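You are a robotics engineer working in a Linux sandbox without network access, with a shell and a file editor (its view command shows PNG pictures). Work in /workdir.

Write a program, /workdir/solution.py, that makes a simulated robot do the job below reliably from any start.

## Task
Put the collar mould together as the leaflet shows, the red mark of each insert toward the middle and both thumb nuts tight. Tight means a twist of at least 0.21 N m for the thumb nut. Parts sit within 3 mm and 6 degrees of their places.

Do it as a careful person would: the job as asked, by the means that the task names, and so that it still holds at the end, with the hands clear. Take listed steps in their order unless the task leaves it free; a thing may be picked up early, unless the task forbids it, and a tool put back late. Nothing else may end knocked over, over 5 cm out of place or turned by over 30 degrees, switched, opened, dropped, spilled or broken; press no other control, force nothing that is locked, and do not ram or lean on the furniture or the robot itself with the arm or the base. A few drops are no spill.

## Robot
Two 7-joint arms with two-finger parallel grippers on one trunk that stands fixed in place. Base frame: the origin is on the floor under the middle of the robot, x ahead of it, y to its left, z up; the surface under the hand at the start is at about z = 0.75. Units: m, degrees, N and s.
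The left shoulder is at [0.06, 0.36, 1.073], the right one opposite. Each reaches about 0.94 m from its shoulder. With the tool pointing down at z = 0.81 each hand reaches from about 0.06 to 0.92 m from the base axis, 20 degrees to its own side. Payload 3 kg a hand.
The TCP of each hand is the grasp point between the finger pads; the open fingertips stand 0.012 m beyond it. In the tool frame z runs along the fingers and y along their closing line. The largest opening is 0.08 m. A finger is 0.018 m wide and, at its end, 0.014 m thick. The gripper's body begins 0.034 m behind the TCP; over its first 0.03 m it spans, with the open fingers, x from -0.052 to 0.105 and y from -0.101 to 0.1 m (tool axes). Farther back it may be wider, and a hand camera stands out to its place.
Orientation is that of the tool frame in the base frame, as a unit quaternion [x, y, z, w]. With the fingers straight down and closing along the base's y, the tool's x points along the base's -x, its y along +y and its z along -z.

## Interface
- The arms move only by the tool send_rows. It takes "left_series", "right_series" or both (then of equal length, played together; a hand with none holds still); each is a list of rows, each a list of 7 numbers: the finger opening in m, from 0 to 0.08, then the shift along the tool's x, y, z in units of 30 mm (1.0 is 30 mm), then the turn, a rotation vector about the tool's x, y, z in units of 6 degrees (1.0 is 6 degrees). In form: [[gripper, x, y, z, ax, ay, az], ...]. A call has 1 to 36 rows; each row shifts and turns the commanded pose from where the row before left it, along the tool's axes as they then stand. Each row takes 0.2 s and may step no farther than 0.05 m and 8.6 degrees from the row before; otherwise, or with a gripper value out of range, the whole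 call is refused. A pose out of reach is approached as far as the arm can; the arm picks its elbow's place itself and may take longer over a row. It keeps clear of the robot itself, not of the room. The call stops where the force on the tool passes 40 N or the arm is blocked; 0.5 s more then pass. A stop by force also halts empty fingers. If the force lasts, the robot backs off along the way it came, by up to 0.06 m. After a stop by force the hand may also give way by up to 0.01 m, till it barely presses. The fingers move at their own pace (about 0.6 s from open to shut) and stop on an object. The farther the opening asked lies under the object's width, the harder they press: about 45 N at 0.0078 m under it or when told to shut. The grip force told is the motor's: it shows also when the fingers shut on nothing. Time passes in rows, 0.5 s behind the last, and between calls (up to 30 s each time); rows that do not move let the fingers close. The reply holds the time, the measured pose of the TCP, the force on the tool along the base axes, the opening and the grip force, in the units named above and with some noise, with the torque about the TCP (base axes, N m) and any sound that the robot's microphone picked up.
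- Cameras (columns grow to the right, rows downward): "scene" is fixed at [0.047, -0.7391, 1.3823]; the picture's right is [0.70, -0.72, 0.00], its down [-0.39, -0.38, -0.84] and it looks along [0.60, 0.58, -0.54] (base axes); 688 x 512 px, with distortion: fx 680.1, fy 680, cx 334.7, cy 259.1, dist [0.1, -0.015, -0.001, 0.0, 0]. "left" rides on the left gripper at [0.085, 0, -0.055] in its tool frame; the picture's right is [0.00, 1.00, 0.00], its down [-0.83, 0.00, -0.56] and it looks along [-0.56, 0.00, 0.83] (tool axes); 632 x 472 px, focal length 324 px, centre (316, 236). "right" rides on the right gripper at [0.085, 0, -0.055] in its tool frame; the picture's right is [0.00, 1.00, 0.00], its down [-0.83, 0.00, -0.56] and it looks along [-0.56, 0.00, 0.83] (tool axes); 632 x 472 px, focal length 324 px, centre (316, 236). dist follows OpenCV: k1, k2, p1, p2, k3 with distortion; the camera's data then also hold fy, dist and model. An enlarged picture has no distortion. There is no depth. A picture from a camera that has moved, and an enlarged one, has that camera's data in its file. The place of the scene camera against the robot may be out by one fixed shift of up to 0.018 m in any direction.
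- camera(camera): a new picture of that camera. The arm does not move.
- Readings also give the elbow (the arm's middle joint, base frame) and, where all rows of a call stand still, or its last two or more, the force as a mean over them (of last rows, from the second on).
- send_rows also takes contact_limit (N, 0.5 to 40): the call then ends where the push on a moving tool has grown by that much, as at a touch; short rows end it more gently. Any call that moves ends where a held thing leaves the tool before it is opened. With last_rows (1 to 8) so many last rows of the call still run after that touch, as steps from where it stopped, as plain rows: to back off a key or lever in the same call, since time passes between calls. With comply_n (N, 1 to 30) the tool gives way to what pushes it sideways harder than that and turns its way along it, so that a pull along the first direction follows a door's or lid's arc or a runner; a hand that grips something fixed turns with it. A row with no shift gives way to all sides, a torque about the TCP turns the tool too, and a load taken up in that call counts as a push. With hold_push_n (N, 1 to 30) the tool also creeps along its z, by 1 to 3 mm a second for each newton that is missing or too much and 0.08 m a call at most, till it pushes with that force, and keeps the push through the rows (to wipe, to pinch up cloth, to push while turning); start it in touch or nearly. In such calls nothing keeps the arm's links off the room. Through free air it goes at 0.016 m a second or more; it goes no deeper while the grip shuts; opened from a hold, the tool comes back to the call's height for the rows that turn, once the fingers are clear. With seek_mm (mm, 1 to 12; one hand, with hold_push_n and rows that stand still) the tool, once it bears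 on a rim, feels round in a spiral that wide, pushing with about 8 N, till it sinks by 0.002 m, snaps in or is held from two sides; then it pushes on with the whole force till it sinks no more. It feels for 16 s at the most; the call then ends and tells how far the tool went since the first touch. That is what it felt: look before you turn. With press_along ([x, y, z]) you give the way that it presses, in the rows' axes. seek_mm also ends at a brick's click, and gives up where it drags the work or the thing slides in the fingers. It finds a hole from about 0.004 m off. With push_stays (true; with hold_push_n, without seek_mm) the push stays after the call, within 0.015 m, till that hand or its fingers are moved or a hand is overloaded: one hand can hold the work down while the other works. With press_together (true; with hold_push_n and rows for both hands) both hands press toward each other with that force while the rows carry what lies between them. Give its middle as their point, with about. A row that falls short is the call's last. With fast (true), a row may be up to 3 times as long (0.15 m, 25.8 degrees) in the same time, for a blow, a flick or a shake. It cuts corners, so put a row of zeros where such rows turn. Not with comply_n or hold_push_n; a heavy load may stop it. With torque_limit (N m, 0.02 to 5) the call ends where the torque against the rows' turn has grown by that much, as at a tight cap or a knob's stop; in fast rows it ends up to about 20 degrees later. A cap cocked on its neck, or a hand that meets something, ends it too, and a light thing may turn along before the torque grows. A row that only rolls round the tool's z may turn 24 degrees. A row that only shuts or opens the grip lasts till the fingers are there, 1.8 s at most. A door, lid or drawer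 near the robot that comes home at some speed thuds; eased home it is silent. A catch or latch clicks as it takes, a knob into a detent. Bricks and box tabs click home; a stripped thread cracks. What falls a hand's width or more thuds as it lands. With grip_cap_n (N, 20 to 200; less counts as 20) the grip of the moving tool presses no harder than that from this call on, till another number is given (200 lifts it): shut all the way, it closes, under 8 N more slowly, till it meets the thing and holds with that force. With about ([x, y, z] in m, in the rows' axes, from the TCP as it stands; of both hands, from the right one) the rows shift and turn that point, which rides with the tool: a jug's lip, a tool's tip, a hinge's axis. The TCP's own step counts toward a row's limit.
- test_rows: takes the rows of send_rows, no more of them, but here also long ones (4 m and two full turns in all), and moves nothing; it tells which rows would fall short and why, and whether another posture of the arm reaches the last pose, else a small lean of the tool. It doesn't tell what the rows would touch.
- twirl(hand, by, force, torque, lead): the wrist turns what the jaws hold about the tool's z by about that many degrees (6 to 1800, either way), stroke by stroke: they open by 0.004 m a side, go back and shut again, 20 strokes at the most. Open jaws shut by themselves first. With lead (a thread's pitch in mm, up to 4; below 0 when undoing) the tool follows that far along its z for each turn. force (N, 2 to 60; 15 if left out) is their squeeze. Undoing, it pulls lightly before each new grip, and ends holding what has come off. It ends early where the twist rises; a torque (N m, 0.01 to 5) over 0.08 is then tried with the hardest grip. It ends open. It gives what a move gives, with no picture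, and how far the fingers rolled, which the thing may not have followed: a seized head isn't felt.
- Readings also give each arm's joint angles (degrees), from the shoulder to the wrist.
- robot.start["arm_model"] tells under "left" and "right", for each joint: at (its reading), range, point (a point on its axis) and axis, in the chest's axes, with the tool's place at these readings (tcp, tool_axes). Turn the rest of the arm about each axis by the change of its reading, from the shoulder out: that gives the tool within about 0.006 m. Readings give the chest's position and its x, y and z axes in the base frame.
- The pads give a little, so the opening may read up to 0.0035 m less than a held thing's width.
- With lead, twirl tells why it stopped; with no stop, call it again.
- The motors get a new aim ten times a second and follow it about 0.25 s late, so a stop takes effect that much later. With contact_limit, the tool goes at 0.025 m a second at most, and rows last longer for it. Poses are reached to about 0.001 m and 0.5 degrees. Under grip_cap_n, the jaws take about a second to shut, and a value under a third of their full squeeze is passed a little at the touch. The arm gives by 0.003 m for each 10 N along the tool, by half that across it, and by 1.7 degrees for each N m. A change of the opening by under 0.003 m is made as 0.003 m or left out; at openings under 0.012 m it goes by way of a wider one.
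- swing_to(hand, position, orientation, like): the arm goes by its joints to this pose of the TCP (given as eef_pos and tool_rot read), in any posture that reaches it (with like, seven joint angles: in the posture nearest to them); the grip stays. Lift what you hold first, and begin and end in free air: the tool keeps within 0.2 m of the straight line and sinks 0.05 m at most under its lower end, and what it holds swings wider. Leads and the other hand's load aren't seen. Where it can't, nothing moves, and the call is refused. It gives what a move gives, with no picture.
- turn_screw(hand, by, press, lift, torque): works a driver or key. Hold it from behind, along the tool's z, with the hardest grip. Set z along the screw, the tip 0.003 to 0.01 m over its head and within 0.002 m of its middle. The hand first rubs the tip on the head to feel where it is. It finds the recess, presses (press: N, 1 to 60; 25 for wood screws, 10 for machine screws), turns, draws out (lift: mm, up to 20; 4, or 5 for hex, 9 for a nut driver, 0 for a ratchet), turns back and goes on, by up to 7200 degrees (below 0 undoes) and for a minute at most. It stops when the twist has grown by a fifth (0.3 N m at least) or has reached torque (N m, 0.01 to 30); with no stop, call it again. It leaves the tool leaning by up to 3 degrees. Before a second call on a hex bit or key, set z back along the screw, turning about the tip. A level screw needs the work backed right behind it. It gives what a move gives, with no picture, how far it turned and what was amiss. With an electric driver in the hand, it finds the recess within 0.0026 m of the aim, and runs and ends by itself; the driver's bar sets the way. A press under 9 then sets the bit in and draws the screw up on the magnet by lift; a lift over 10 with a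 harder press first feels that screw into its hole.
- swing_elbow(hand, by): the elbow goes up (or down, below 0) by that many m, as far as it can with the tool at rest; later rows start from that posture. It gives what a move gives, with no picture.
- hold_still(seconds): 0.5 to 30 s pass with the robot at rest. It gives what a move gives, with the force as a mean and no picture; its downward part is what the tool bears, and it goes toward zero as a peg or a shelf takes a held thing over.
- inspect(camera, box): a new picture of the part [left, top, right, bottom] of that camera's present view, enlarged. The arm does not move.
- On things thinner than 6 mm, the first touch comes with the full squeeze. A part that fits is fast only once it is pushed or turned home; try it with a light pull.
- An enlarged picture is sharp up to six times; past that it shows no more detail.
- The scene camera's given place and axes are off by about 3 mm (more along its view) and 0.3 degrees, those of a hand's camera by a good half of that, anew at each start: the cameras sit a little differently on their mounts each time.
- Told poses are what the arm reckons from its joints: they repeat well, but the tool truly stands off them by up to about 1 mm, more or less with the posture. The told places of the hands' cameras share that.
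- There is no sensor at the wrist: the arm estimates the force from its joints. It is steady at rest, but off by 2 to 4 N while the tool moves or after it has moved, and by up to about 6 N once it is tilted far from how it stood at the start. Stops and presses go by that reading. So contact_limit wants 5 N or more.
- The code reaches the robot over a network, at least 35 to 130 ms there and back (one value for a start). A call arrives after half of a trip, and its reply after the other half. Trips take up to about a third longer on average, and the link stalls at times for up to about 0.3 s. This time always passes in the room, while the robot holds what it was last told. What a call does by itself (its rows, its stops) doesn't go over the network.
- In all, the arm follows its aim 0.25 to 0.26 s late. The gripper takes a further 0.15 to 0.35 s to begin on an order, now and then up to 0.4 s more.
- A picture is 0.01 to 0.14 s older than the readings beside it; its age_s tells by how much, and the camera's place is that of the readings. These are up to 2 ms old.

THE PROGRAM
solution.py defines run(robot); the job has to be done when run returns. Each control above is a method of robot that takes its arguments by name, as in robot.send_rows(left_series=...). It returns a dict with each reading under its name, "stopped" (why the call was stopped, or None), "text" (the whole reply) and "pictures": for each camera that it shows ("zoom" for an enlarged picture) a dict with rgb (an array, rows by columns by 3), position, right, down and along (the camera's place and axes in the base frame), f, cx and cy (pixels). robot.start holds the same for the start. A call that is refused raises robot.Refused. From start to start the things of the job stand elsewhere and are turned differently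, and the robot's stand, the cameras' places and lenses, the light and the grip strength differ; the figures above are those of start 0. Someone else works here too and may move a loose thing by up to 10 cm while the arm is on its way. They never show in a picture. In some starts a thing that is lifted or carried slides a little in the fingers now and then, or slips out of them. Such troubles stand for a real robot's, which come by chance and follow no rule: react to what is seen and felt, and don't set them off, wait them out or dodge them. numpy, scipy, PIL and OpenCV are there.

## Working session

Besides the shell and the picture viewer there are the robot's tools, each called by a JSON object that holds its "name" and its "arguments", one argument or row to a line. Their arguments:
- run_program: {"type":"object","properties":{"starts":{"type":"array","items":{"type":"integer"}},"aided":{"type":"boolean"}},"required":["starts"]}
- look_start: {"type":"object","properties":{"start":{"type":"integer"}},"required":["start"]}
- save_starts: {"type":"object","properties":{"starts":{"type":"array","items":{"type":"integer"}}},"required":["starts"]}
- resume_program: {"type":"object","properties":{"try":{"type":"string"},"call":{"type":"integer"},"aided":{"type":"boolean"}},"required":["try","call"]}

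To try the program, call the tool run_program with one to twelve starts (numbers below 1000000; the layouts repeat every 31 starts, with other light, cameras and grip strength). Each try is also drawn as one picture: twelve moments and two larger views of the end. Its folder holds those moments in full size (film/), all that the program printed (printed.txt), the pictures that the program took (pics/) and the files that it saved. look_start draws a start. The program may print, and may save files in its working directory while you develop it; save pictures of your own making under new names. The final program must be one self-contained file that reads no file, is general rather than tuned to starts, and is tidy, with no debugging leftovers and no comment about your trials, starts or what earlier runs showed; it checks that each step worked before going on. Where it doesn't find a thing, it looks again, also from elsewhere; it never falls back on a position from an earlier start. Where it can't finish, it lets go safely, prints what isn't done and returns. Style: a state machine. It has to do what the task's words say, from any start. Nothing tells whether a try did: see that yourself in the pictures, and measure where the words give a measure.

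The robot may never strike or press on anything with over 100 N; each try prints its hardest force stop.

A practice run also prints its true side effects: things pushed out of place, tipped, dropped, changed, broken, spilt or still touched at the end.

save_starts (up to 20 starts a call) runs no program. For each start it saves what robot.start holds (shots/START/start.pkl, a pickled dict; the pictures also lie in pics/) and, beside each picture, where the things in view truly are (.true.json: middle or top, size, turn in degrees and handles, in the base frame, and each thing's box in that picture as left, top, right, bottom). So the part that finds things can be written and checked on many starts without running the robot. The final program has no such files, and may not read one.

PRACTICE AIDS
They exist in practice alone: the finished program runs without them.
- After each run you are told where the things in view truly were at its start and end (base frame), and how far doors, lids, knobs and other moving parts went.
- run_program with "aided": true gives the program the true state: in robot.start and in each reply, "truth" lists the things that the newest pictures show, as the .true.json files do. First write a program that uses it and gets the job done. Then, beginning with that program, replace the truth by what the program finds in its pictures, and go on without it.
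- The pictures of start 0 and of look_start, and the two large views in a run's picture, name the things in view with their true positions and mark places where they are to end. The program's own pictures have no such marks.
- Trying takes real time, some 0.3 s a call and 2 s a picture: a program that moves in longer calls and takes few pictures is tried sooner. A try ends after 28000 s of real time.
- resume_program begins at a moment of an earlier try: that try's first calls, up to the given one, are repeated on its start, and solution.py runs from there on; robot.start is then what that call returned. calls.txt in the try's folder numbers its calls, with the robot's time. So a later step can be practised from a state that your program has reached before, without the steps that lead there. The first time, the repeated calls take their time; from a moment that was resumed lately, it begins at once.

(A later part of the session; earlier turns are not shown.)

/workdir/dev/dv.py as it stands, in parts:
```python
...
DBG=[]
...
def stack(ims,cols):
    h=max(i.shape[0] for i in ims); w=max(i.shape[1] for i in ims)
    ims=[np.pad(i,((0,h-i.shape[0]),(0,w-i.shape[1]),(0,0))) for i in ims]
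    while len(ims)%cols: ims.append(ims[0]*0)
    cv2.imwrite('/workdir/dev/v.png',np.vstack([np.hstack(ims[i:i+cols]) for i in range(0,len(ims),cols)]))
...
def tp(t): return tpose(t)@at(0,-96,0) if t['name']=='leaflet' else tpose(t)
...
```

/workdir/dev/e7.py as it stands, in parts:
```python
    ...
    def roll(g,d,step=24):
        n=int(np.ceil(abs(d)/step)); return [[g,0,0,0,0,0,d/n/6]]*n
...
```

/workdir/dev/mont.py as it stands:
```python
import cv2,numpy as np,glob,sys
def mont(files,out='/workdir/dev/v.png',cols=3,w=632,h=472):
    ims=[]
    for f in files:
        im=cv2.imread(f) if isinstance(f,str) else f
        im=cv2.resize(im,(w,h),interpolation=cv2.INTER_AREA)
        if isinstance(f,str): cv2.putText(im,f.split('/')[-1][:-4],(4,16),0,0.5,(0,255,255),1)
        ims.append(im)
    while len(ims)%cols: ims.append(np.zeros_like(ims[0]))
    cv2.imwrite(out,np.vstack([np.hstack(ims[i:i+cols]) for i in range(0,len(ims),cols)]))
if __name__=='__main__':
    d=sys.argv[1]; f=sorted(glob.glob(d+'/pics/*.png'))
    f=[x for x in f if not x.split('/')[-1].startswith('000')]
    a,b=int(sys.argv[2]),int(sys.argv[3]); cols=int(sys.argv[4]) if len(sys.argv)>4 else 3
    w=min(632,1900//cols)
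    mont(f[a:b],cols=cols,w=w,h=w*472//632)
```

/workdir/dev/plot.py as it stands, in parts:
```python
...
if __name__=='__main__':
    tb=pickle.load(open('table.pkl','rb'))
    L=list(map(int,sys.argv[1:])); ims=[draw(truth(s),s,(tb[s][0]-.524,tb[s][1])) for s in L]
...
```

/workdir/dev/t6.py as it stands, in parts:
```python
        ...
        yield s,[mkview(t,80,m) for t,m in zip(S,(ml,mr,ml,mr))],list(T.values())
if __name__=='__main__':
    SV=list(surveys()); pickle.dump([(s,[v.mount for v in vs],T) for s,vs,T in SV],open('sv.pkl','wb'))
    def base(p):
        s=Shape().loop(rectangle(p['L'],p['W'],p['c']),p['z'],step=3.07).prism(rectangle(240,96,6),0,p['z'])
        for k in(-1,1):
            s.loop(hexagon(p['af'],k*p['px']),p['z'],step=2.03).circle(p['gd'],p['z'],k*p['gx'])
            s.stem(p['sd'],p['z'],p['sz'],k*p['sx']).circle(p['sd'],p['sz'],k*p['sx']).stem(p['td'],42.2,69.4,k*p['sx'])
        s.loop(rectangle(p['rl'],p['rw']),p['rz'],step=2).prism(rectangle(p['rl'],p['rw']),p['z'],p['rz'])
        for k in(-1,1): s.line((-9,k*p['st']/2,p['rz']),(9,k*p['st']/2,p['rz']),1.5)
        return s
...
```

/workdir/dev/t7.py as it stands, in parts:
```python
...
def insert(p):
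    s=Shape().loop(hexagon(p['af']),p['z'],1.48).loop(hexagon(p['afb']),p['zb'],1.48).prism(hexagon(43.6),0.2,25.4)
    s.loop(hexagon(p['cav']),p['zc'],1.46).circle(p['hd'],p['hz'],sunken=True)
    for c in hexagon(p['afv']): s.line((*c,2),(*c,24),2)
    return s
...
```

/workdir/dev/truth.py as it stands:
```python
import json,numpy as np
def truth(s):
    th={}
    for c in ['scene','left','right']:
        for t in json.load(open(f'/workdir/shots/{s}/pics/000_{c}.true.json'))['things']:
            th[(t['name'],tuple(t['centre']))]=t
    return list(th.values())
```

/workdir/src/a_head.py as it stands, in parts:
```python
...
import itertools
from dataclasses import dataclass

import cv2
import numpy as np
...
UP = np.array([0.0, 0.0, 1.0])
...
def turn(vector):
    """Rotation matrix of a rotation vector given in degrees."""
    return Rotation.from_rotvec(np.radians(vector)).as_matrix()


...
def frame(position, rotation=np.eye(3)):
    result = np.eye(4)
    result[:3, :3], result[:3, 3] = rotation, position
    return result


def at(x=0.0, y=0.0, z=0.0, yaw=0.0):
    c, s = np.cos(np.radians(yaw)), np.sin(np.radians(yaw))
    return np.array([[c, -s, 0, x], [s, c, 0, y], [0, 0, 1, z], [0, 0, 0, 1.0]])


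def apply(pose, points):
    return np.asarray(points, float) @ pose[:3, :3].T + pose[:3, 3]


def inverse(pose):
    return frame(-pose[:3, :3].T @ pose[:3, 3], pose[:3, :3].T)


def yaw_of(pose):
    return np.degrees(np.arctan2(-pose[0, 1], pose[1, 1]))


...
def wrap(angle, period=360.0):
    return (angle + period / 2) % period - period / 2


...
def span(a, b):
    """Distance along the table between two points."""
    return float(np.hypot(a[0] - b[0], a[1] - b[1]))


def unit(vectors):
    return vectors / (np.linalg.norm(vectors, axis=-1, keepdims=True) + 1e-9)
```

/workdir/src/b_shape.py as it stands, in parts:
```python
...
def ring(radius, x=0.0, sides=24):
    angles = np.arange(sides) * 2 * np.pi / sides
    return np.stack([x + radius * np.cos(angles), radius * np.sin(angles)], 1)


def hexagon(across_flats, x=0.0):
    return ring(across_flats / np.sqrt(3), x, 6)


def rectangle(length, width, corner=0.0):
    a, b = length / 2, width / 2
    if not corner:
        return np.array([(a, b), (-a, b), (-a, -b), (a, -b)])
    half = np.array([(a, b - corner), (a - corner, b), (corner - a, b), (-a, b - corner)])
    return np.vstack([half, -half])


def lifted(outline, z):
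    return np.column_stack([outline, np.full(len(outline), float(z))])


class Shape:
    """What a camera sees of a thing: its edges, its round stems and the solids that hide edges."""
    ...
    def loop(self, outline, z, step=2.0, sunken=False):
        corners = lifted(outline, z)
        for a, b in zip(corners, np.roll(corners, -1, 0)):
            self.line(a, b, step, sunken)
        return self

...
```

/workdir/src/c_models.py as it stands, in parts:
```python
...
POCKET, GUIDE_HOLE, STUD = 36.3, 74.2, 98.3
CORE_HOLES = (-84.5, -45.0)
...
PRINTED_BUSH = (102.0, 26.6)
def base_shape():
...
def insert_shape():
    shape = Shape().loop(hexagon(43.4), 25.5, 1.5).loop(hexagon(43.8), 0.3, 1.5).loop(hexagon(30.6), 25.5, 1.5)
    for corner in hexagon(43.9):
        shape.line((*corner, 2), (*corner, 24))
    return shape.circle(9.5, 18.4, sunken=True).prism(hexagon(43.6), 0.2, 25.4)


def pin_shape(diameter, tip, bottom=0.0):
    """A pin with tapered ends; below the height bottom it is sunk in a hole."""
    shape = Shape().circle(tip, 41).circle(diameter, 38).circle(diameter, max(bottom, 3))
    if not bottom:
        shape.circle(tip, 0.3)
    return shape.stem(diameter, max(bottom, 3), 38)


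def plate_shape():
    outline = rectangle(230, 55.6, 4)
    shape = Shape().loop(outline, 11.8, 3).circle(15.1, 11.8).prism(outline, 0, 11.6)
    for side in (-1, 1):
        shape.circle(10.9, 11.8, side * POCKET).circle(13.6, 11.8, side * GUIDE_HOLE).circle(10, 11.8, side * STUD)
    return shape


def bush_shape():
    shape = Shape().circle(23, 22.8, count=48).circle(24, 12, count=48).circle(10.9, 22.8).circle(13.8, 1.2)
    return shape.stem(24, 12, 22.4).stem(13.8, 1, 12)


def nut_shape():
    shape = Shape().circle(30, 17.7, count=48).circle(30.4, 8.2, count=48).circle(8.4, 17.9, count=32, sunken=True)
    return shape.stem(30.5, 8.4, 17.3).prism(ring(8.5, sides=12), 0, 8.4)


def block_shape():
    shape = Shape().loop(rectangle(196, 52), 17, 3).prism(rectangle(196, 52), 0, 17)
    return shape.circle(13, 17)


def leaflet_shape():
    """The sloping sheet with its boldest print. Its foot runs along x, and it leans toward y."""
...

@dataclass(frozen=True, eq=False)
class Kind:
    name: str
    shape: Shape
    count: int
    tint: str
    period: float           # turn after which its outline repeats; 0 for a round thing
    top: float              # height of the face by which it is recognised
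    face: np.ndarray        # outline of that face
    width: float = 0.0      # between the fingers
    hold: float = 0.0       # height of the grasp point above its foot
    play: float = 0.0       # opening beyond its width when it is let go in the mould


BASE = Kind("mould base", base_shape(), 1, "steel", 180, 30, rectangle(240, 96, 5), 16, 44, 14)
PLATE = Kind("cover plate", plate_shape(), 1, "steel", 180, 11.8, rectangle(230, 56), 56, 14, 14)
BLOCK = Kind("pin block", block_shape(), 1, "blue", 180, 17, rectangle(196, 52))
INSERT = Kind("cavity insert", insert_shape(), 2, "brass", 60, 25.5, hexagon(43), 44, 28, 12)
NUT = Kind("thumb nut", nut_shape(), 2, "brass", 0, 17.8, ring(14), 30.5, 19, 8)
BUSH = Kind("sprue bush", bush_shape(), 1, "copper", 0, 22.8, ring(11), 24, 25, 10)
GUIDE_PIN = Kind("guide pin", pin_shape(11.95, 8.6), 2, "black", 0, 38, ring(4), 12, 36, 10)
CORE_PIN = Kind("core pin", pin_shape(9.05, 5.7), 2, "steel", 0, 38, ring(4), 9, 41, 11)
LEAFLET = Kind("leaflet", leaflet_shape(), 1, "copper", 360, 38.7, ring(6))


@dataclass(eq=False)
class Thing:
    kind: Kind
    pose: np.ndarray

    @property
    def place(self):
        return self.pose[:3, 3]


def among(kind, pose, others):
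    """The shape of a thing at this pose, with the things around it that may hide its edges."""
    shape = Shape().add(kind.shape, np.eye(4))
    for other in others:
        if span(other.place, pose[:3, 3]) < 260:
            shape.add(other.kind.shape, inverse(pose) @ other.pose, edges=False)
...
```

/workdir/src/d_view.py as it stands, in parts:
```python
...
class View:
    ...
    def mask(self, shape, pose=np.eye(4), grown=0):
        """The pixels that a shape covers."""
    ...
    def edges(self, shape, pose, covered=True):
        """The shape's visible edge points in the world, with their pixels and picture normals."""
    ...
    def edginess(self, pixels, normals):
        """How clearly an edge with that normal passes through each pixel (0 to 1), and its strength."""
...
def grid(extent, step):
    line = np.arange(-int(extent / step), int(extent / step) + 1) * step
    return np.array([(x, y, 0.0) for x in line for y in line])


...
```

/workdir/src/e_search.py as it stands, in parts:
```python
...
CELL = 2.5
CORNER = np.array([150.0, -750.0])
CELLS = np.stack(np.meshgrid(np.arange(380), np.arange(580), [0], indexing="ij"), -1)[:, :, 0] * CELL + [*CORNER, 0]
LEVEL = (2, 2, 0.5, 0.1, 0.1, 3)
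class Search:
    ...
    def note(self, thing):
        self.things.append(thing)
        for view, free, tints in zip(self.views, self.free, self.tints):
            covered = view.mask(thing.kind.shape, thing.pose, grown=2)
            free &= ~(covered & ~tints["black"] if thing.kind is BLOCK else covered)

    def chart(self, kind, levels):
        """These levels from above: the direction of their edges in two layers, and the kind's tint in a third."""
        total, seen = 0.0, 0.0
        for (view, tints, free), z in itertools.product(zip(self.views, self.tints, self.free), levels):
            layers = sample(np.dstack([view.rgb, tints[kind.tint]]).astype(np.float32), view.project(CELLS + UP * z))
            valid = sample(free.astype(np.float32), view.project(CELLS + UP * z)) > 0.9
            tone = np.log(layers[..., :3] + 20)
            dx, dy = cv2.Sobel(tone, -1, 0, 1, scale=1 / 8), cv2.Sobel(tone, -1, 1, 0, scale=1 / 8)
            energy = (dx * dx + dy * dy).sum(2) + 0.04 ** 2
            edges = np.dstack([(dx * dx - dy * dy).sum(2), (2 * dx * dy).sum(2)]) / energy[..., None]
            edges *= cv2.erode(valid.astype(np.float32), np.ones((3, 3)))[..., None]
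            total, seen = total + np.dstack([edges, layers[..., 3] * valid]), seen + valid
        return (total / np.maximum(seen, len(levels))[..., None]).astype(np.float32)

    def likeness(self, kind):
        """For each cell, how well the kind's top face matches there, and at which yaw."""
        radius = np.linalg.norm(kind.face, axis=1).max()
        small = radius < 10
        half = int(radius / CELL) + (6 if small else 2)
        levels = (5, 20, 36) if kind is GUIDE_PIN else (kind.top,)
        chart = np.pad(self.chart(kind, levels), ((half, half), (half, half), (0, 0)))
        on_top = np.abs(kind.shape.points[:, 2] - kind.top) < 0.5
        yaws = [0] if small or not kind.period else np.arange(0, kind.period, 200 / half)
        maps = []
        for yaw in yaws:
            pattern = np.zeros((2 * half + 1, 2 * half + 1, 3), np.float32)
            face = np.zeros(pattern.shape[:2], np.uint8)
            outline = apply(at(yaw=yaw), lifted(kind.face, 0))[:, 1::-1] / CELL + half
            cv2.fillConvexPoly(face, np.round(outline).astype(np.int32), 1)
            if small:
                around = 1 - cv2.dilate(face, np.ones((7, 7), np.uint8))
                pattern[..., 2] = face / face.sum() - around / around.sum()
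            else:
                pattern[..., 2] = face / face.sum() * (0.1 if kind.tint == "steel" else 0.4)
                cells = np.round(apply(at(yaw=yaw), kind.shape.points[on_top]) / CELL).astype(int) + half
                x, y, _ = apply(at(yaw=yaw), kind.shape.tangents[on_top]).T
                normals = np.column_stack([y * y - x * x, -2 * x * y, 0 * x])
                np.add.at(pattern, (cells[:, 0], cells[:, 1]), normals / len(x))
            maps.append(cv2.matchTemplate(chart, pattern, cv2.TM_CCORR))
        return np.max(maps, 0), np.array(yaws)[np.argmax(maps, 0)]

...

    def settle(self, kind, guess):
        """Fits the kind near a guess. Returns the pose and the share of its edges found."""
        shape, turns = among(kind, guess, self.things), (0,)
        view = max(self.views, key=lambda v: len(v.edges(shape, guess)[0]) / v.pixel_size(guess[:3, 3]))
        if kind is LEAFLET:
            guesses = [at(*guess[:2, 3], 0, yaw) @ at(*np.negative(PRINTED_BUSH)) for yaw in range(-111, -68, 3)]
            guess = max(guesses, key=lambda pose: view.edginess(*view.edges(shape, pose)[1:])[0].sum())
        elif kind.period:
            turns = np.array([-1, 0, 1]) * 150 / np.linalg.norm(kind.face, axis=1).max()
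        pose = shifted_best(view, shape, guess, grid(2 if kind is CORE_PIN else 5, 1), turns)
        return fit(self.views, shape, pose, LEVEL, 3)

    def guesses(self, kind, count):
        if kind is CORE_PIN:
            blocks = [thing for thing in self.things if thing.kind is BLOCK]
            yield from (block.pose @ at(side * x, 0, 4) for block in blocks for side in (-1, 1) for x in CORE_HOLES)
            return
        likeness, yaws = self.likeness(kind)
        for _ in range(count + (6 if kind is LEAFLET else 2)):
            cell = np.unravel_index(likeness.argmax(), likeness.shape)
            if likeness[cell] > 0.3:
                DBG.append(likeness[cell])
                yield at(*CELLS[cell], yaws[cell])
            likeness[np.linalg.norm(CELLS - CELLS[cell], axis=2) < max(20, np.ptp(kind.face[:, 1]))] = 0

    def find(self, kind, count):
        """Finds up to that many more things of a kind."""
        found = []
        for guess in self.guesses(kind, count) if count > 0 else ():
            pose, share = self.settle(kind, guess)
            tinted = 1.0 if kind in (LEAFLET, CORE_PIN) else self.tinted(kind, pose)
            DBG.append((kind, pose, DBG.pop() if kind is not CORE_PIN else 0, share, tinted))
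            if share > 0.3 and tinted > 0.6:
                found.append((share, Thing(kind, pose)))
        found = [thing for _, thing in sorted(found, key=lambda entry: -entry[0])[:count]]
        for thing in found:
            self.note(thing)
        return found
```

```bash
cd /workdir; python - <<'E'
s=open('src/e_search.py').read()
s=s.replace("layers[..., 3] * valid])","(layers[..., 3] - 0.5) * valid])")
s=s.replace("pattern[..., 2] = face / face.sum() * (0.1 if kind.tint == \"steel\" else 0.4)","pattern[..., 2] = face / face.sum() * (0.1 if kind.tint == \"steel\" else 0.6)")
s=s.replace("CORNER = np.array([150.0, -750.0])","CORNER = np.array([150.0, -700.0])").replace("np.arange(580)","np.arange(560)")
s=s.replace('''            if share > 0.3 and tinted > 0.6:
                found.append((share, Thing(kind, pose)))''','''            if share > kind.doubt and tinted > 0.6:
                found.append((share + likeness, Thing(kind, pose)))''')
s=s.replace("for guess in self.guesses","for guess, likeness in self.guesses").replace("DBG.pop() if kind is not CORE_PIN else 0","likeness")
s=s.replace("                DBG.append(likeness[cell])\n","").replace("yield at(*CELLS[cell], yaws[cell])","yield at(*CELLS[cell], yaws[cell]), likeness[cell]")
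s=s.replace('''            blocks = [thing for thing in self.things if thing.kind is BLOCK]
            yield from (block.pose @ at(side * x, 0, 4) for block in blocks for side in (-1, 1) for x in CORE_HOLES)
''','''            for block, side, x in itertools.product(of_kind(self.things, BLOCK), (-1, 1), CORE_HOLES):
                pose = block.pose @ at(side * x, 0, 4)
                if all(span(pin.place, pose[:3, 3]) > 15 for pin in of_kind(self.things, CORE_PIN)):
                    yield pose, 0.0
''')
s=s.replace("view.mask(thing.kind.shape,","view.mask(thing.shape,")
s=s.replace('''    def settle(self, kind, guess):
        """Fits the kind near a guess. Returns the pose and the share of its edges found."""
        shape, turns = among(kind, guess, self.things), (0,)
''','''    def settle(self, kind, shape, guess):
        """Fits a shape near a guess. Returns the pose and the share of its edges found."""
        shape, turns = among(shape, guess, self.things), (0,)
''')
s=s.replace('''        if kind is LEAFLET:
            guesses = [at(*guess[:2, 3], 0, yaw) @ at(*np.negative(PRINTED_BUSH)) for yaw in range(-111, -68, 3)]
            guess = max(guesses, key=lambda pose: view.edginess(*view.edges(shape, pose)[1:])[0].sum())
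        elif kind.period:''','''        if kind is LEAFLET:
            guesses = [guess @ at(*PRINTED_BUSH, 0, yaw) @ at(*np.negative(PRINTED_BUSH)) for yaw in range(-24, 25, 3)]
            guess = max(guesses, key=lambda pose: view.edginess(*view.edges(shape, pose)[1:])[0].sum())
        elif kind.period:''')
s=s.replace('''                yield at(*CELLS[cell], yaws[cell]), likeness[cell]''','''                offset = at(yaw=-90) @ at(*np.negative(PRINTED_BUSH)) if kind is LEAFLET else np.eye(4)
                yield at(*CELLS[cell], yaws[cell]) @ offset, likeness[cell]''')
s=s.replace('''    def find(self, kind, count):
        """Finds up to that many more things of a kind."""''','''    def find(self, kind, count, shape):
        """Finds up to that many more things of a kind."""''').replace("self.settle(kind, guess)","self.settle(kind, shape, guess)").replace("Thing(kind, pose)","Thing(kind, pose, shape)")
open('src/e_search.py','w').write(s)

s=open('src/c_models.py').read()
i=s.index("@dataclass(frozen=True")
s=s[:i]+'''@dataclass(frozen=True, eq=False)
class Kind:
    name: str
    shape: Shape
    count: int
    tint: str
    period: float           # turn after which its outline repeats; 0 for a round thing
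    top: float              # height of the face by which it is recognised
    face: np.ndarray        # outline of that face
    doubt: float            # share of its edges that has to be found
    width: float = 0.0      # between the fingers
    hold: float = 0.0       # height of the grasp point above its foot


BASE = Kind("mould base", base_shape(), 1, "steel", 180, 30, rectangle(240, 96, 5), 0.35, 18, 44)
BLOCK = Kind("pin block", block_shape(), 1, "blue", 180, 17, rectangle(196, 52), 0.45)
LEAFLET = Kind("leaflet", leaflet_shape(), 1, "copper", 360, 38.7, ring(6), 0.42)
PLATE = Kind("cover plate", plate_shape(), 1, "steel", 180, 11.8, rectangle(230, 56), 0.5, 56, 15)
INSERT = Kind("cavity insert", insert_shape(), 2, "brass", 60, 25.5, hexagon(43), 0.35, 44, 28)
NUT = Kind("thumb nut", nut_shape(), 2, "brass", 0, 17.8, ring(14), 0.3, 30.5, 19)
BUSH = Kind("sprue bush", bush_shape(), 1, "copper", 0, 22.8, ring(11), 0.3, 24, 26)
GUIDE_PIN = Kind("guide pin", pin_shape(11.95, 8.6), 2, "black", 0, 38, ring(4), 0.2, 12, 37)
CORE_PIN = Kind("core pin", pin_shape(9.05, 5.7), 2, "steel", 0, 38, ring(4), 0.16, 9, 40)
KINDS = (BASE, BLOCK, LEAFLET, PLATE, INSERT, NUT, BUSH, GUIDE_PIN, CORE_PIN)


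@dataclass(eq=False)
class Thing:
    kind: Kind
    pose: np.ndarray
    shape: Shape

    @property
    def place(self):
        return self.pose[:3, 3]


@dataclass(eq=False)
class Seat:
    """A part's place in the mould."""
    kind: Kind
    offset: np.ndarray      # in the base's frame
    entry: float            # height of the part's foot at which it meets the mould
    host: object = None     # the seat of the part that has the hole for it
    filled: bool = False


def leaflet_steps():
    inserts = [Seat(INSERT, at(side * POCKET, 0, 16, 90 + side * 90), 30) for side in (-1, 1)]
    plate = Seat(PLATE, at(0, 0, 42), 70)
    return (inserts + [Seat(CORE_PIN, insert.offset, 35, insert) for insert in inserts]
            + [Seat(GUIDE_PIN, at(side * GUIDE_HOLE, 0, 16), 30) for side in (-1, 1)]
            + [plate, Seat(BUSH, at(0, 0, 42), 54, plate)]
            + [Seat(NUT, at(side * STUD, 0, 63), 70) for side in (-1, 1)])


def of_kind(things, kind):
    return [thing for thing in things if thing.kind is kind]


def among(shape, pose, others):
    """A shape at this pose, with the things around it that may hide its edges."""
    result = Shape().add(shape, np.eye(4))
    for other in others:
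        if span(other.place, pose[:3, 3]) < 260:
            result.add(other.shape, inverse(pose) @ other.pose, edges=False)
    return result
'''
open('src/c_models.py','w').write(s)
s=open('src/a_head.py').read()
s=s.replace("from dataclasses import dataclass\n","from dataclasses import dataclass\nfrom functools import lru_cache\n")
open('src/a_head.py','w').write(s)
E
cat > src/f_room.py <<'E'


# ---------------------------------------------------------------- reach and clearance

SHOULDERS = {"left": np.array([60.0, 360.0, 323.0]), "right": np.array([60.0, -360.0, 323.0])}
FINGERTIP = 12.0
PITCHES = (0, 12, -12, 24, -24, 34, -34)


def tool_at(position, yaw=0.0, pitch=0.0):
    """A tool pose with the fingers down; a pitch above 0 points them away from the camera's side."""
    return frame(position, turn(UP * yaw) @ turn([0, -pitch, 0]) @ np.diag([-1.0, 1.0, -1.0]))


def wrist_middle(side, positions):
    """The tool's yaw at these positions when the last joint is in the middle of its range."""
    out = positions - SHOULDERS[side]
    return np.degrees(np.arctan2(out[..., 1], out[..., 0])) + (-45 if side == "left" else 45)


def strain(side, tools):
    """How near each tool pose is to the arm's limits: 0 at ease, infinite beyond them."""
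    axes = tools[:, :3, 2]
    cost = np.zeros(len(tools))
    for lift in (0, 60):
        out = tools[:, :3, 3] + UP * lift - 207 * axes - SHOULDERS[side]
        along = (out * axes).sum(1)
        stretch = np.hypot(np.sqrt((out * out).sum(1) - along ** 2) - 88, along)
        cost += np.where((stretch > 706) | (stretch < 275), np.inf, np.maximum(np.abs(stretch - 500) - 170, 0) / 50)
    yaws = np.degrees(np.arctan2(-tools[:, 0, 1], tools[:, 1, 1]))
    twist = np.abs(wrap(yaws - wrist_middle(side, tools[:, :3, 3])))
    return cost + np.where(twist > 152, np.inf, np.maximum(twist - 115, 0) / 30 + twist / 1000)


@lru_cache(None)
def hand_outline(opening):
    """Points on the fingers and points on the gripper's body, in the tool's frame."""
    rows = ((0, FINGERTIP), (7, FINGERTIP), (14, FINGERTIP), (14, 0), (21, -14), (28, -26))
    tips = [(x, side * (opening / 2 + y), z) for x in (-9, 0, 9) for side in (-1, 1) for y, z in rows]
    body = [(x, y, z) for x in np.linspace(-52, 42, 6) for y in np.linspace(-102, 102, 12) for z in (-34, -100)]
    camera = [(x, y, z) for x in (60, 76, 92, 108) for y in np.linspace(-36, 36, 5) for z in (-34, -80)]
    wrist = [(x, y, z) for x, y in ring(60, sides=12) for z in (-160, -240)]
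    return np.array(tips), np.array(body + camera + wrist, float)


class Relief:
    """The height of the things on the table, cell by cell, widened by several margins."""

    def __init__(self, things):
        height = np.zeros(CELLS.shape[:2], np.float32)
        for thing in things:
            for corners, planes in thing.shape.solids:
                cells = np.round((apply(thing.pose, corners)[:, 1::-1] - CORNER[::-1]) / CELL).astype(np.int32)
                under = cv2.fillConvexPoly(np.zeros(height.shape, np.uint8), cv2.convexHull(cells), 1) > 0
                roofs = planes @ inverse(thing.pose)
                roofs = roofs[roofs[:, 2] > 0.1]
                tops = (-(CELLS[under] @ roofs[:, :3].T + roofs[:, 3]) / roofs[:, 2]).min(1)
                height[under] = np.maximum(height[under], tops)
        self.maps = {cells: cv2.dilate(height, cv2.getStructuringElement(cv2.MORPH_ELLIPSE, (2 * cells + 1,) * 2))
                     for cells in (1, 3, 8)}

    def height(self, points, margin):
        cells = np.clip(np.round((points[..., :2] - CORNER) / CELL).astype(int), 0, np.array(CELLS.shape[:2]) - 1)
        return self.maps[margin][cells[..., 0], cells[..., 1]]

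    def lift(self, tools, points, margin):
        """How far each tool pose has to rise for these points of the tool to be clear."""
        points = np.einsum("nij,kj->nki", tools[:, :3, :3], points) + tools[:, None, :3, 3]
        return (self.height(points, margin) - points[..., 2]).max(1)

    def crowding(self, tools, opening):
        """How near the open hand comes to things at each pose: 0 if clear, infinite if it touches."""
        tips, body = hand_outline(round(opening))
        touches = (self.lift(tools, tips, 1) > 0.5) | (self.lift(tools, body, 3) > -1)
        return np.where(touches, np.inf, 0.5 * (self.lift(tools, tips, 3) > 0.5) + (self.lift(tools, body, 8) > -6))

    def headroom(self, tools, opening, load):
        """How far each tool pose has to rise for the hand and the points of its load to travel freely."""
        tips, body = hand_outline(round(opening))
        return np.maximum(self.lift(tools, np.vstack([tips, load]), 8), self.lift(tools, body, 3)) + 12
E
cat > src/g_plan.py <<'E'


# ---------------------------------------------------------------- planning

@dataclass
class Leg:
    """One carry: a hand takes a thing at one tool pose and brings it to a goal."""
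    cost: float
    side: str
    grasp: np.ndarray
    goal: np.ndarray
    thing: Thing = None
    seat: Seat = None


def opening_for(kind):
    return kind.width + (19 if kind is PLATE else 12)


@lru_cache(None)
def grasps(kind):
    """Tool poses in the thing's frame, by yaw and by pitch."""
    yaws = {PLATE: (0, 180), INSERT: range(0, 360, 60), BASE: range(0, 360, 90)}.get(kind, range(0, 360, 15))
    pitches = PITCHES[:3] if kind in (PLATE, BASE) else PITCHES
    return np.array([[tool_at(UP * (kind.hold - 2 + abs(pitch) / 15 * (kind in (PLATE, BASE, NUT))), yaw, pitch)
                      @ at(z=-2) for pitch in pitches] for yaw in yaws])


def grasp_costs(side, kind, pose, relief):
    tools = (pose @ grasps(kind)).reshape(-1, 4, 4)
    costs = strain(side, tools)
    reached = np.isfinite(costs)
    costs[reached] += relief.crowding(tools[reached], opening_for(kind))
    costs = costs.reshape(grasps(kind).shape[:2])
    return costs + np.abs(PITCHES[:costs.shape[1]]) / 16


def footprint(kind, margin):
    """Points that cover a thing's outline, widened by a margin."""
    outline = kind.face if kind.period else ring(kind.width / 2)
    outline = outline + margin * np.sign(outline) if kind in (BASE, PLATE, BLOCK) else outline + margin * unit(outline)
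    rim = Shape().loop(outline, 0, 12).points
    return np.vstack([rim * share for share in (1, 0.6, 0.2)])


class Planner:
    """Chooses hands, grasps and places among the things as they are known now."""

    def __init__(self, things, room):
        self.things, self.room = things, room
        self.base = of_kind(things, BASE)[0]

    def without(self, thing):
        return Relief([other for other in self.things if other is not thing])

    def legs(self, kind, start, goal, relief, seated):
        """All single carries from a pose to a goal. Only an insert's mark fixes the goal's yaw."""
        legs = []
        for side in SHOULDERS:
            here = grasp_costs(side, kind, start, relief)
            if not np.isfinite(here).any():
                continue
            there = grasp_costs(side, kind, goal, relief)
            count = len(here)
            for shift in (0,) if kind in (INSERT, BASE) else range(count):
                costs = here + np.roll(there, -shift, 0) + abs(wrap(yaw_of(goal) + shift * 360 / count - yaw_of(start))) / 400
                if kind is INSERT and seated:
                    costs[np.arange(count) % 3 > 0] = np.inf
                best = np.unravel_index(costs.argmin(), costs.shape)
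                if np.isfinite(costs[best]):
                    legs.append(Leg(costs[best], side, start @ grasps(kind)[best], goal @ at(yaw=shift * 360 / count)))
        return sorted(legs, key=lambda leg: leg.cost)

    def spots(self, thing, relief, toward, avoid):
        """Free places on the table for a thing, those on its way first."""
        (near, right), (far, left) = self.room
        places = np.array([(x, y, 0.0) for x in np.arange(near, far, 15) for y in np.arange(right, left, 20)])
        places = places[np.argsort(np.linalg.norm(places - thing.place, axis=1) + 1.2 * np.linalg.norm(places - toward, axis=1))]
        yaws = {INSERT: range(0, 360, 45), PLATE: range(0, 180, 30)}.get(thing.kind, (0,))
        poses = []
        for yaw in yaws:
            points = places[:, None] + apply(at(yaw=yaw), footprint(thing.kind, 0))
            free = (relief.height(points, 8).max(1) == 0) & (points[..., :2] >= self.room[0]).all((1, 2))
            free &= (points[..., :2] <= self.room[1]).all((1, 2))
            if avoid is not None:
                free &= avoid.height(points, 8).max(1) == 0
            poses += [(index, yaw) for index in np.flatnonzero(free)]
        return [at(*places[index], yaw) for index, yaw in sorted(poses)]

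    def relay(self, thing, target, future, avoid=None):
        """Carries to a free place from which one more carry takes the thing to its target."""
        relief, legs = self.without(thing), []
        for spot in self.spots(thing, relief, target[:3, 3], avoid):
            onward = self.legs(thing.kind, spot, target, future, True)[:1]
            for leg in self.legs(thing.kind, thing.pose, spot, relief, False)[:1] if onward else ():
                leg.cost += onward[0].cost + (12 if thing.kind is CORE_PIN else 4) + len(legs) / 60
                legs.append(leg)
            if len(legs) >= 60:
                break
        return legs

    def toward_seat(self, seat):
        """The carries that bring a part to this seat or nearer to it, the best first."""
        target, legs = self.base.pose @ seat.offset, []
        for thing in of_kind(self.things, seat.kind):
            relief = self.without(thing)
            direct = self.legs(thing.kind, thing.pose, target, relief, True)
            for leg in direct:
                leg.seat = seat
            easy = direct and direct[0].cost < 4
            for leg in direct + ([] if easy else self.relay(thing, target, relief)):
                leg.thing = thing
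                legs.append(leg)
        return sorted(legs, key=lambda leg: leg.cost)

    def sweep(self, goal):
        """The base at several points of its way to a goal."""
        return [Thing(BASE, at(*(share * (goal[:3, 3] - self.base.place))) @ self.base.pose, self.base.shape)
                for share in np.linspace(0, 1, 9)]

    def blocking(self, shifts):
        """For each shift of the base and each other thing, whether that thing is in the way."""
        others = [thing for thing in self.things if thing is not self.base]
        shifts = shifts @ self.base.pose[:3, :3]
        blocked = np.zeros((len(shifts), len(others)), bool)
        for column, thing in enumerate(others):
            outline = Shape().loop(rectangle(426, 195) + [0, 97], 0, 20).points if thing.kind is LEAFLET else footprint(thing.kind, 0)
            points = apply(inverse(self.base.pose) @ thing.pose, outline)[:, :2]
            gaps = np.array([(np.abs(points - share * shifts[:, None, :2]) - (120, 48)).max(2).min(1)
                             for share in np.linspace(0, 1, 9)])
            blocked[:, column] = gaps.min(0) < min(12, gaps[0, 0] - 1)
        return others, blocked

    def best_base_pose(self, seats):
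        """Where the base should stand so that the hands can fill these seats, and what is in its way."""
        shifts = grid(200, 10)
        costs = np.linalg.norm(shifts, axis=1) / 80 + 1.5 * shifts.any(1)
        corners = apply(self.base.pose, lifted(BASE.face, 0))[:, :2] + shifts[:, None, :2]
        costs[~((corners >= self.room[0] - 3) & (corners <= self.room[1] + 3)).all((1, 2))] = np.inf
        others, blocked = self.blocking(shifts)
        costs += np.where(blocked, [np.inf if thing.kind in (BLOCK, LEAFLET, PLATE) else 3 for thing in others], 0).sum(1)

        def stretch(side, places):
            distance = np.linalg.norm((places - SHOULDERS[side])[..., :2], axis=-1)
            return np.where(np.abs(distance - 578) > 208, 60.0, np.maximum(np.abs(distance - 565) - 185, 0) / 40)

        for kind in KINDS:
            own = [seat for seat in seats if seat.kind is kind]
            pairs = []
            for order in itertools.permutations(of_kind(self.things, kind), len(own)) if own else ():
                total = 0.0
                for seat, thing in zip(own, order):
                    targets = apply(self.base.pose, seat.offset[:3, 3]) + shifts
                    detour = 20 if kind in (CORE_PIN, PLATE) else 4
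                    total += np.min([stretch(side, targets) + detour * (span(thing.place, SHOULDERS[side]) > 830)
                                     for side in SHOULDERS], 0)
                pairs.append(total)
            costs += np.min(pairs, 0) if pairs else 0
        for leaflet, seat in itertools.product(of_kind(self.things, LEAFLET), seats):
            x, y, _ = apply(inverse(leaflet.pose), apply(self.base.pose, seat.offset[:3, 3]) + shifts).T
            gap = np.hypot(np.maximum(np.abs(x) - 213, 0), np.maximum(-y, 0))
            costs += np.where(gap < 56, 30, np.maximum(72 - gap, 0) / 30)
        best = costs.argmin()
        return at(*shifts[best]) @ self.base.pose, [thing for thing, flag in zip(others, blocked[best]) if flag]

    def toward_base_pose(self, goal, blockers, seats):
        """The carries that clear the base's way to a goal or, once that is clear, slide it there."""
        if not blockers:
            thing, legs = self.base, self.legs(BASE, self.base.pose, goal, self.without(self.base), False)
        else:
            thing, way = blockers[0], self.sweep(goal)
            future = Relief([other for other in self.things if other not in (thing, self.base)] + way[-1:])
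            targets = [goal @ seat.offset for seat in seats if seat.kind is thing.kind]
            legs = [leg for target in targets for leg in self.relay(thing, target, future, Relief(way))]
        for leg in legs:
            leg.thing = thing
        return sorted(legs, key=lambda leg: leg.cost)
E
cd dev; cat > t13.py <<'E'
from dv import *
from truth import truth
import time,plot
TB=pickle.load(open('table.pkl','rb'))
K={k.name:k for k in KINDS}
def world(s):
    T=truth(s); th=[Thing(K[t['name']],tp(t),K[t['name']].shape) for t in T if t['name'] in K]
    if not of_kind(th,BLOCK):
        a,b=sorted(of_kind(th,CORE_PIN),key=lambda t:-t.place[1]); d=unit(b.place-a.place)
        th.append(Thing(BLOCK,at(*(a.place+84.5*d)[:2],0,np.degrees(np.arctan2(d[1],d[0]))),BLOCK.shape))
    if not of_kind(th,LEAFLET):
        b=of_kind(th,BASE)[0]; x=apply(b.pose,lifted(BASE.face,0))[:,0].max()+22
        x=max([x]+[t.place[0]+35 for t in th if abs(t.place[1]-b.place[1]+100)<225])
        th.append(Thing(LEAFLET,at(x,b.place[1]-100,0,-90),LEAFLET.shape))
    return th
def room_of(th):
    P=np.vstack([apply(t.pose,t.shape.corners()) for t in th if t.kind is not LEAFLET])[:,:2]
    return np.array([P.min(0),P.max(0)])
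def sim(s,th=None):
    th=th or world(s); room=room_of(th); seats=leaflet_steps(); base=of_kind(th,BASE)[0]; out=[]; t0=time.time()
    P=Planner(th,room); goal,bl=P.best_base_pose(seats); out.append('shift %s'%(goal[:2,3]-base.place[:2]).round())
    def nm(l): return '%s%s:%.1f'%(l.side[0].upper(),'' if abs(l.grasp[2,2])>.99 else '~%d'%np.degrees(np.arccos(-l.grasp[2,2])).round(),l.cost)
    while span(goal[:3,3],base.place)>1:
        others,b=P.blocking(np.array([goal[:3,3]-base.place])); bl=[t for t,f in zip(others,b[0]) if f]
        L=P.toward_base_pose(goal,bl,seats)
        if not L: out.append('NOWAY '+(bl[0].kind.name if bl else 'slide')); break
        out.append('mv-'+L[0].thing.kind.name[:3]+' '+nm(L[0])); L[0].thing.pose=L[0].goal
    for seat in seats:
        for k in range(3):
            L=P.toward_seat(seat)
            if not L: out.append('FAIL '+seat.kind.name); break
            l=L[0]
            if l.cost>1.5: out.append(('' if l.seat else 'relay-')+seat.kind.name[:3]+' '+nm(l))
            if l.seat: th.remove(l.thing); base.shape=Shape().add(base.shape,np.eye(4)).add(seat.kind.shape,seat.offset); break
            l.thing.pose=l.goal
    print(s,'%.0fs'%(time.time()-t0),', '.join(out),flush=True)
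if __name__=='__main__':
    for s in map(int,sys.argv[1:]) if sys.argv[1:] else range(31): sim(s)
E
python t13.py
```

```text
0 1s shift [-10.   0.], mv-mou L:0.0
1 20s shift [  0. -30.], mv-mou R:0.0, relay-cav L~24:8.9, relay-cav L~34:10.5, gui R~12:3.1, relay-cov L:5.2, thu R~12:2.0
2 4s shift [0. 0.], relay-cav L~12:7.6
3 1s shift [0. 0.]
4 5s shift [0. 0.], spr R~24:4.1
5 9s shift [0. 0.], relay-cav L~12:7.2
6 7s shift [-40. -10.], mv-mou L:0.6, relay-cav L:4.8, relay-cav R:4.9
7 1s shift [0. 0.]
8 18s shift [   0. -150.], mv-spr R:4.8, mv-thu R:4.1, mv-thu R:4.1, mv-mou R:0.4, relay-cav L~12:6.9, relay-cav L:6.0, relay-cov L:4.3, thu R~12:2.0
9 1s shift [-30.   0.], mv-mou L:0.0, cav L:2.1, thu R~12:2.6
10 20s shift [-120.  -60.], mv-thu L:4.1, mv-mou L~12:1.9, FAIL cavity insert, gui R~12:2.7
11 3s shift [-80. -20.], mv-mou L~12:2.5, relay-cav L~12:6.9, gui R~12:2.4, thu R~12:1.9, thu R~12:2.2
12 1s shift [-10. -50.], mv-mou L:0.1, thu L~12:2.5, thu R~12:2.5
13 1s shift [-30. -40.], mv-mou L:0.1, cor R~12:1.6, gui R~12:3.2, spr R:2.9, thu R~12:1.6
14 1s shift [0. 0.], cav L:1.5
15 1s shift [0. 0.]
16 2s shift [-30. -30.], mv-mou L:1.3, cav L~12:2.9, relay-cav L~12:7.7, gui R~12:2.4, thu R~12:2.5, thu R~12:2.5
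17 23s shift [0. 0.], relay-cav L~12:6.6, FAIL guide pin, thu R~24:3.4
18 1s shift [0. 0.], gui R~12:1.6
19 6s shift [  0. -50.], mv-mou R:0.1, cav L~12:3.9, cav L:2.8, spr R~12:1.6, thu R~12:2.6, thu R~24:4.3
20 5s shift [0. 0.], relay-cav L~12:7.8
21 21s shift [ -10. -100.], mv-mou L:0.1, relay-cav L:4.9, cor R~12:2.4, relay-gui R:4.4, gui R~24:5.6, thu R~24:4.0
22 18s shift [-40.  50.], mv-mou L:0.6, cav L:2.2, cor L~24:4.4, relay-cor R:13.0, relay-gui R~12:6.3, FAIL cover plate, relay-spr R:4.2, thu R~24:3.8
23 32s shift [0. 0.], FAIL cavity insert
24 3s shift [  0. 170.], mv-cav L~12:6.7, mv-mou R:0.0, thu R~12:1.9
25 2s shift [0. 0.], cav L~12:5.0, spr R~12:3.4
26 1s shift [0. 0.]
27 2s shift [0. 0.], relay-cav L:5.5
28 1s shift [-20. -30.], mv-mou R:0.0, thu R~12:2.5
29 5s shift [-10. 130.], mv-cav L:4.5, mv-mou L:0.0, cor R~12:2.7, spr R~12:1.6, thu R~34:6.0
30 23s shift [0. 0.], FAIL cavity insert, thu R~12:1.7
```

```bash
cd /workdir/dev; python - <<'E'
s=open('t13.py').read()
s=s.replace("T=truth(s); th=","T=SVT.get(s) if s in SVT and s not in (2,4) else truth(s); th=").replace("K={k.name","SVT={s-31:T for s,m,T in pickle.load(open('sv.pkl','rb'))}\nK={k.name")
open('t13.py','w').write(s)
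E
cat > t14.py <<'E'
from t13 import *
for s in range(31):
    T=SVT.get(s) if s in SVT and s not in (2,4) else truth(s)
    if not any(t['name']=='leaflet' for t in T): continue
    th=world(s); L=of_kind(th,LEAFLET)[0]; o=[]
    for t in th:
        x,y,_=apply(inverse(L.pose),t.place)
        if t.kind.hold and t.kind is not BASE and abs(x)<213+110 and y>-60: o.append('%s side %.0f behind %.0f reach %.0f'%(t.kind.name[:5],abs(x)-213,y,min(span(t.place,S) for S in SHOULDERS.values())))
    if o: print(s,o)
print([t for t in truth(0) if t['name']=='leaflet'])
import glob
ims=[cv2.imread(f'../shots/{s}/pics/000_scene.png') for s in (17,23,30,5)]
stack([cv2.resize(i,None,fx=1.4,fy=1.4) for i in ims],2)
E
python t14.py
```

```text
0 ['guide side 14 behind -35 reach 671']
1 ['cavit side 45 behind -20 reach 853', 'guide side -7 behind -53 reach 803', 'thumb side 98 behind -57 reach 797']
2 ['core  side -72 behind -58 reach 702', 'cavit side 96 behind 39 reach 792', 'core  side -33 behind -58 reach 692']
3 ['guide side 70 behind 20 reach 767', 'sprue side -113 behind -51 reach 725']
5 ['cavit side 56 behind 78 reach 752', 'thumb side 66 behind -37 reach 686']
7 ['guide side -183 behind -40 reach 758', 'thumb side 60 behind -10 reach 747']
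9 ['sprue side 88 behind -36 reach 739']
13 ['cavit side 88 behind -58 reach 731', 'sprue side -32 behind -40 reach 786']
14 ['guide side 84 behind -40 reach 692', 'cavit side 106 behind -19 reach 746', 'guide side 48 behind 5 reach 741']
15 ['guide side -80 behind -32 reach 719', 'guide side -8 behind -58 reach 665', 'thumb side 76 behind -9 reach 687']
17 ['cavit side 53 behind 3 reach 756', 'guide side 29 behind 62 reach 837', 'thumb side 73 behind 32 reach 799']
18 ['cavit side 67 behind -41 reach 681', 'guide side 103 behind 22 reach 789']
20 ['cavit side 74 behind 28 reach 683']
23 ['cavit side 56 behind 50 reach 754']
27 ['cavit side 36 behind -50 reach 703']
30 ['guide side 92 behind 52 reach 713', 'cavit side 76 behind 102 reach 809']
[{'name': 'leaflet', 'centre': [0.865, -0.107, 0.883], 'size': [0.42, 0.193, 0.265], 'yaw': -91.0, 'tilt': 0, 'foot_top_z': [0.75, 1.015], 'box': [378, 299, 632, 472]}]
```

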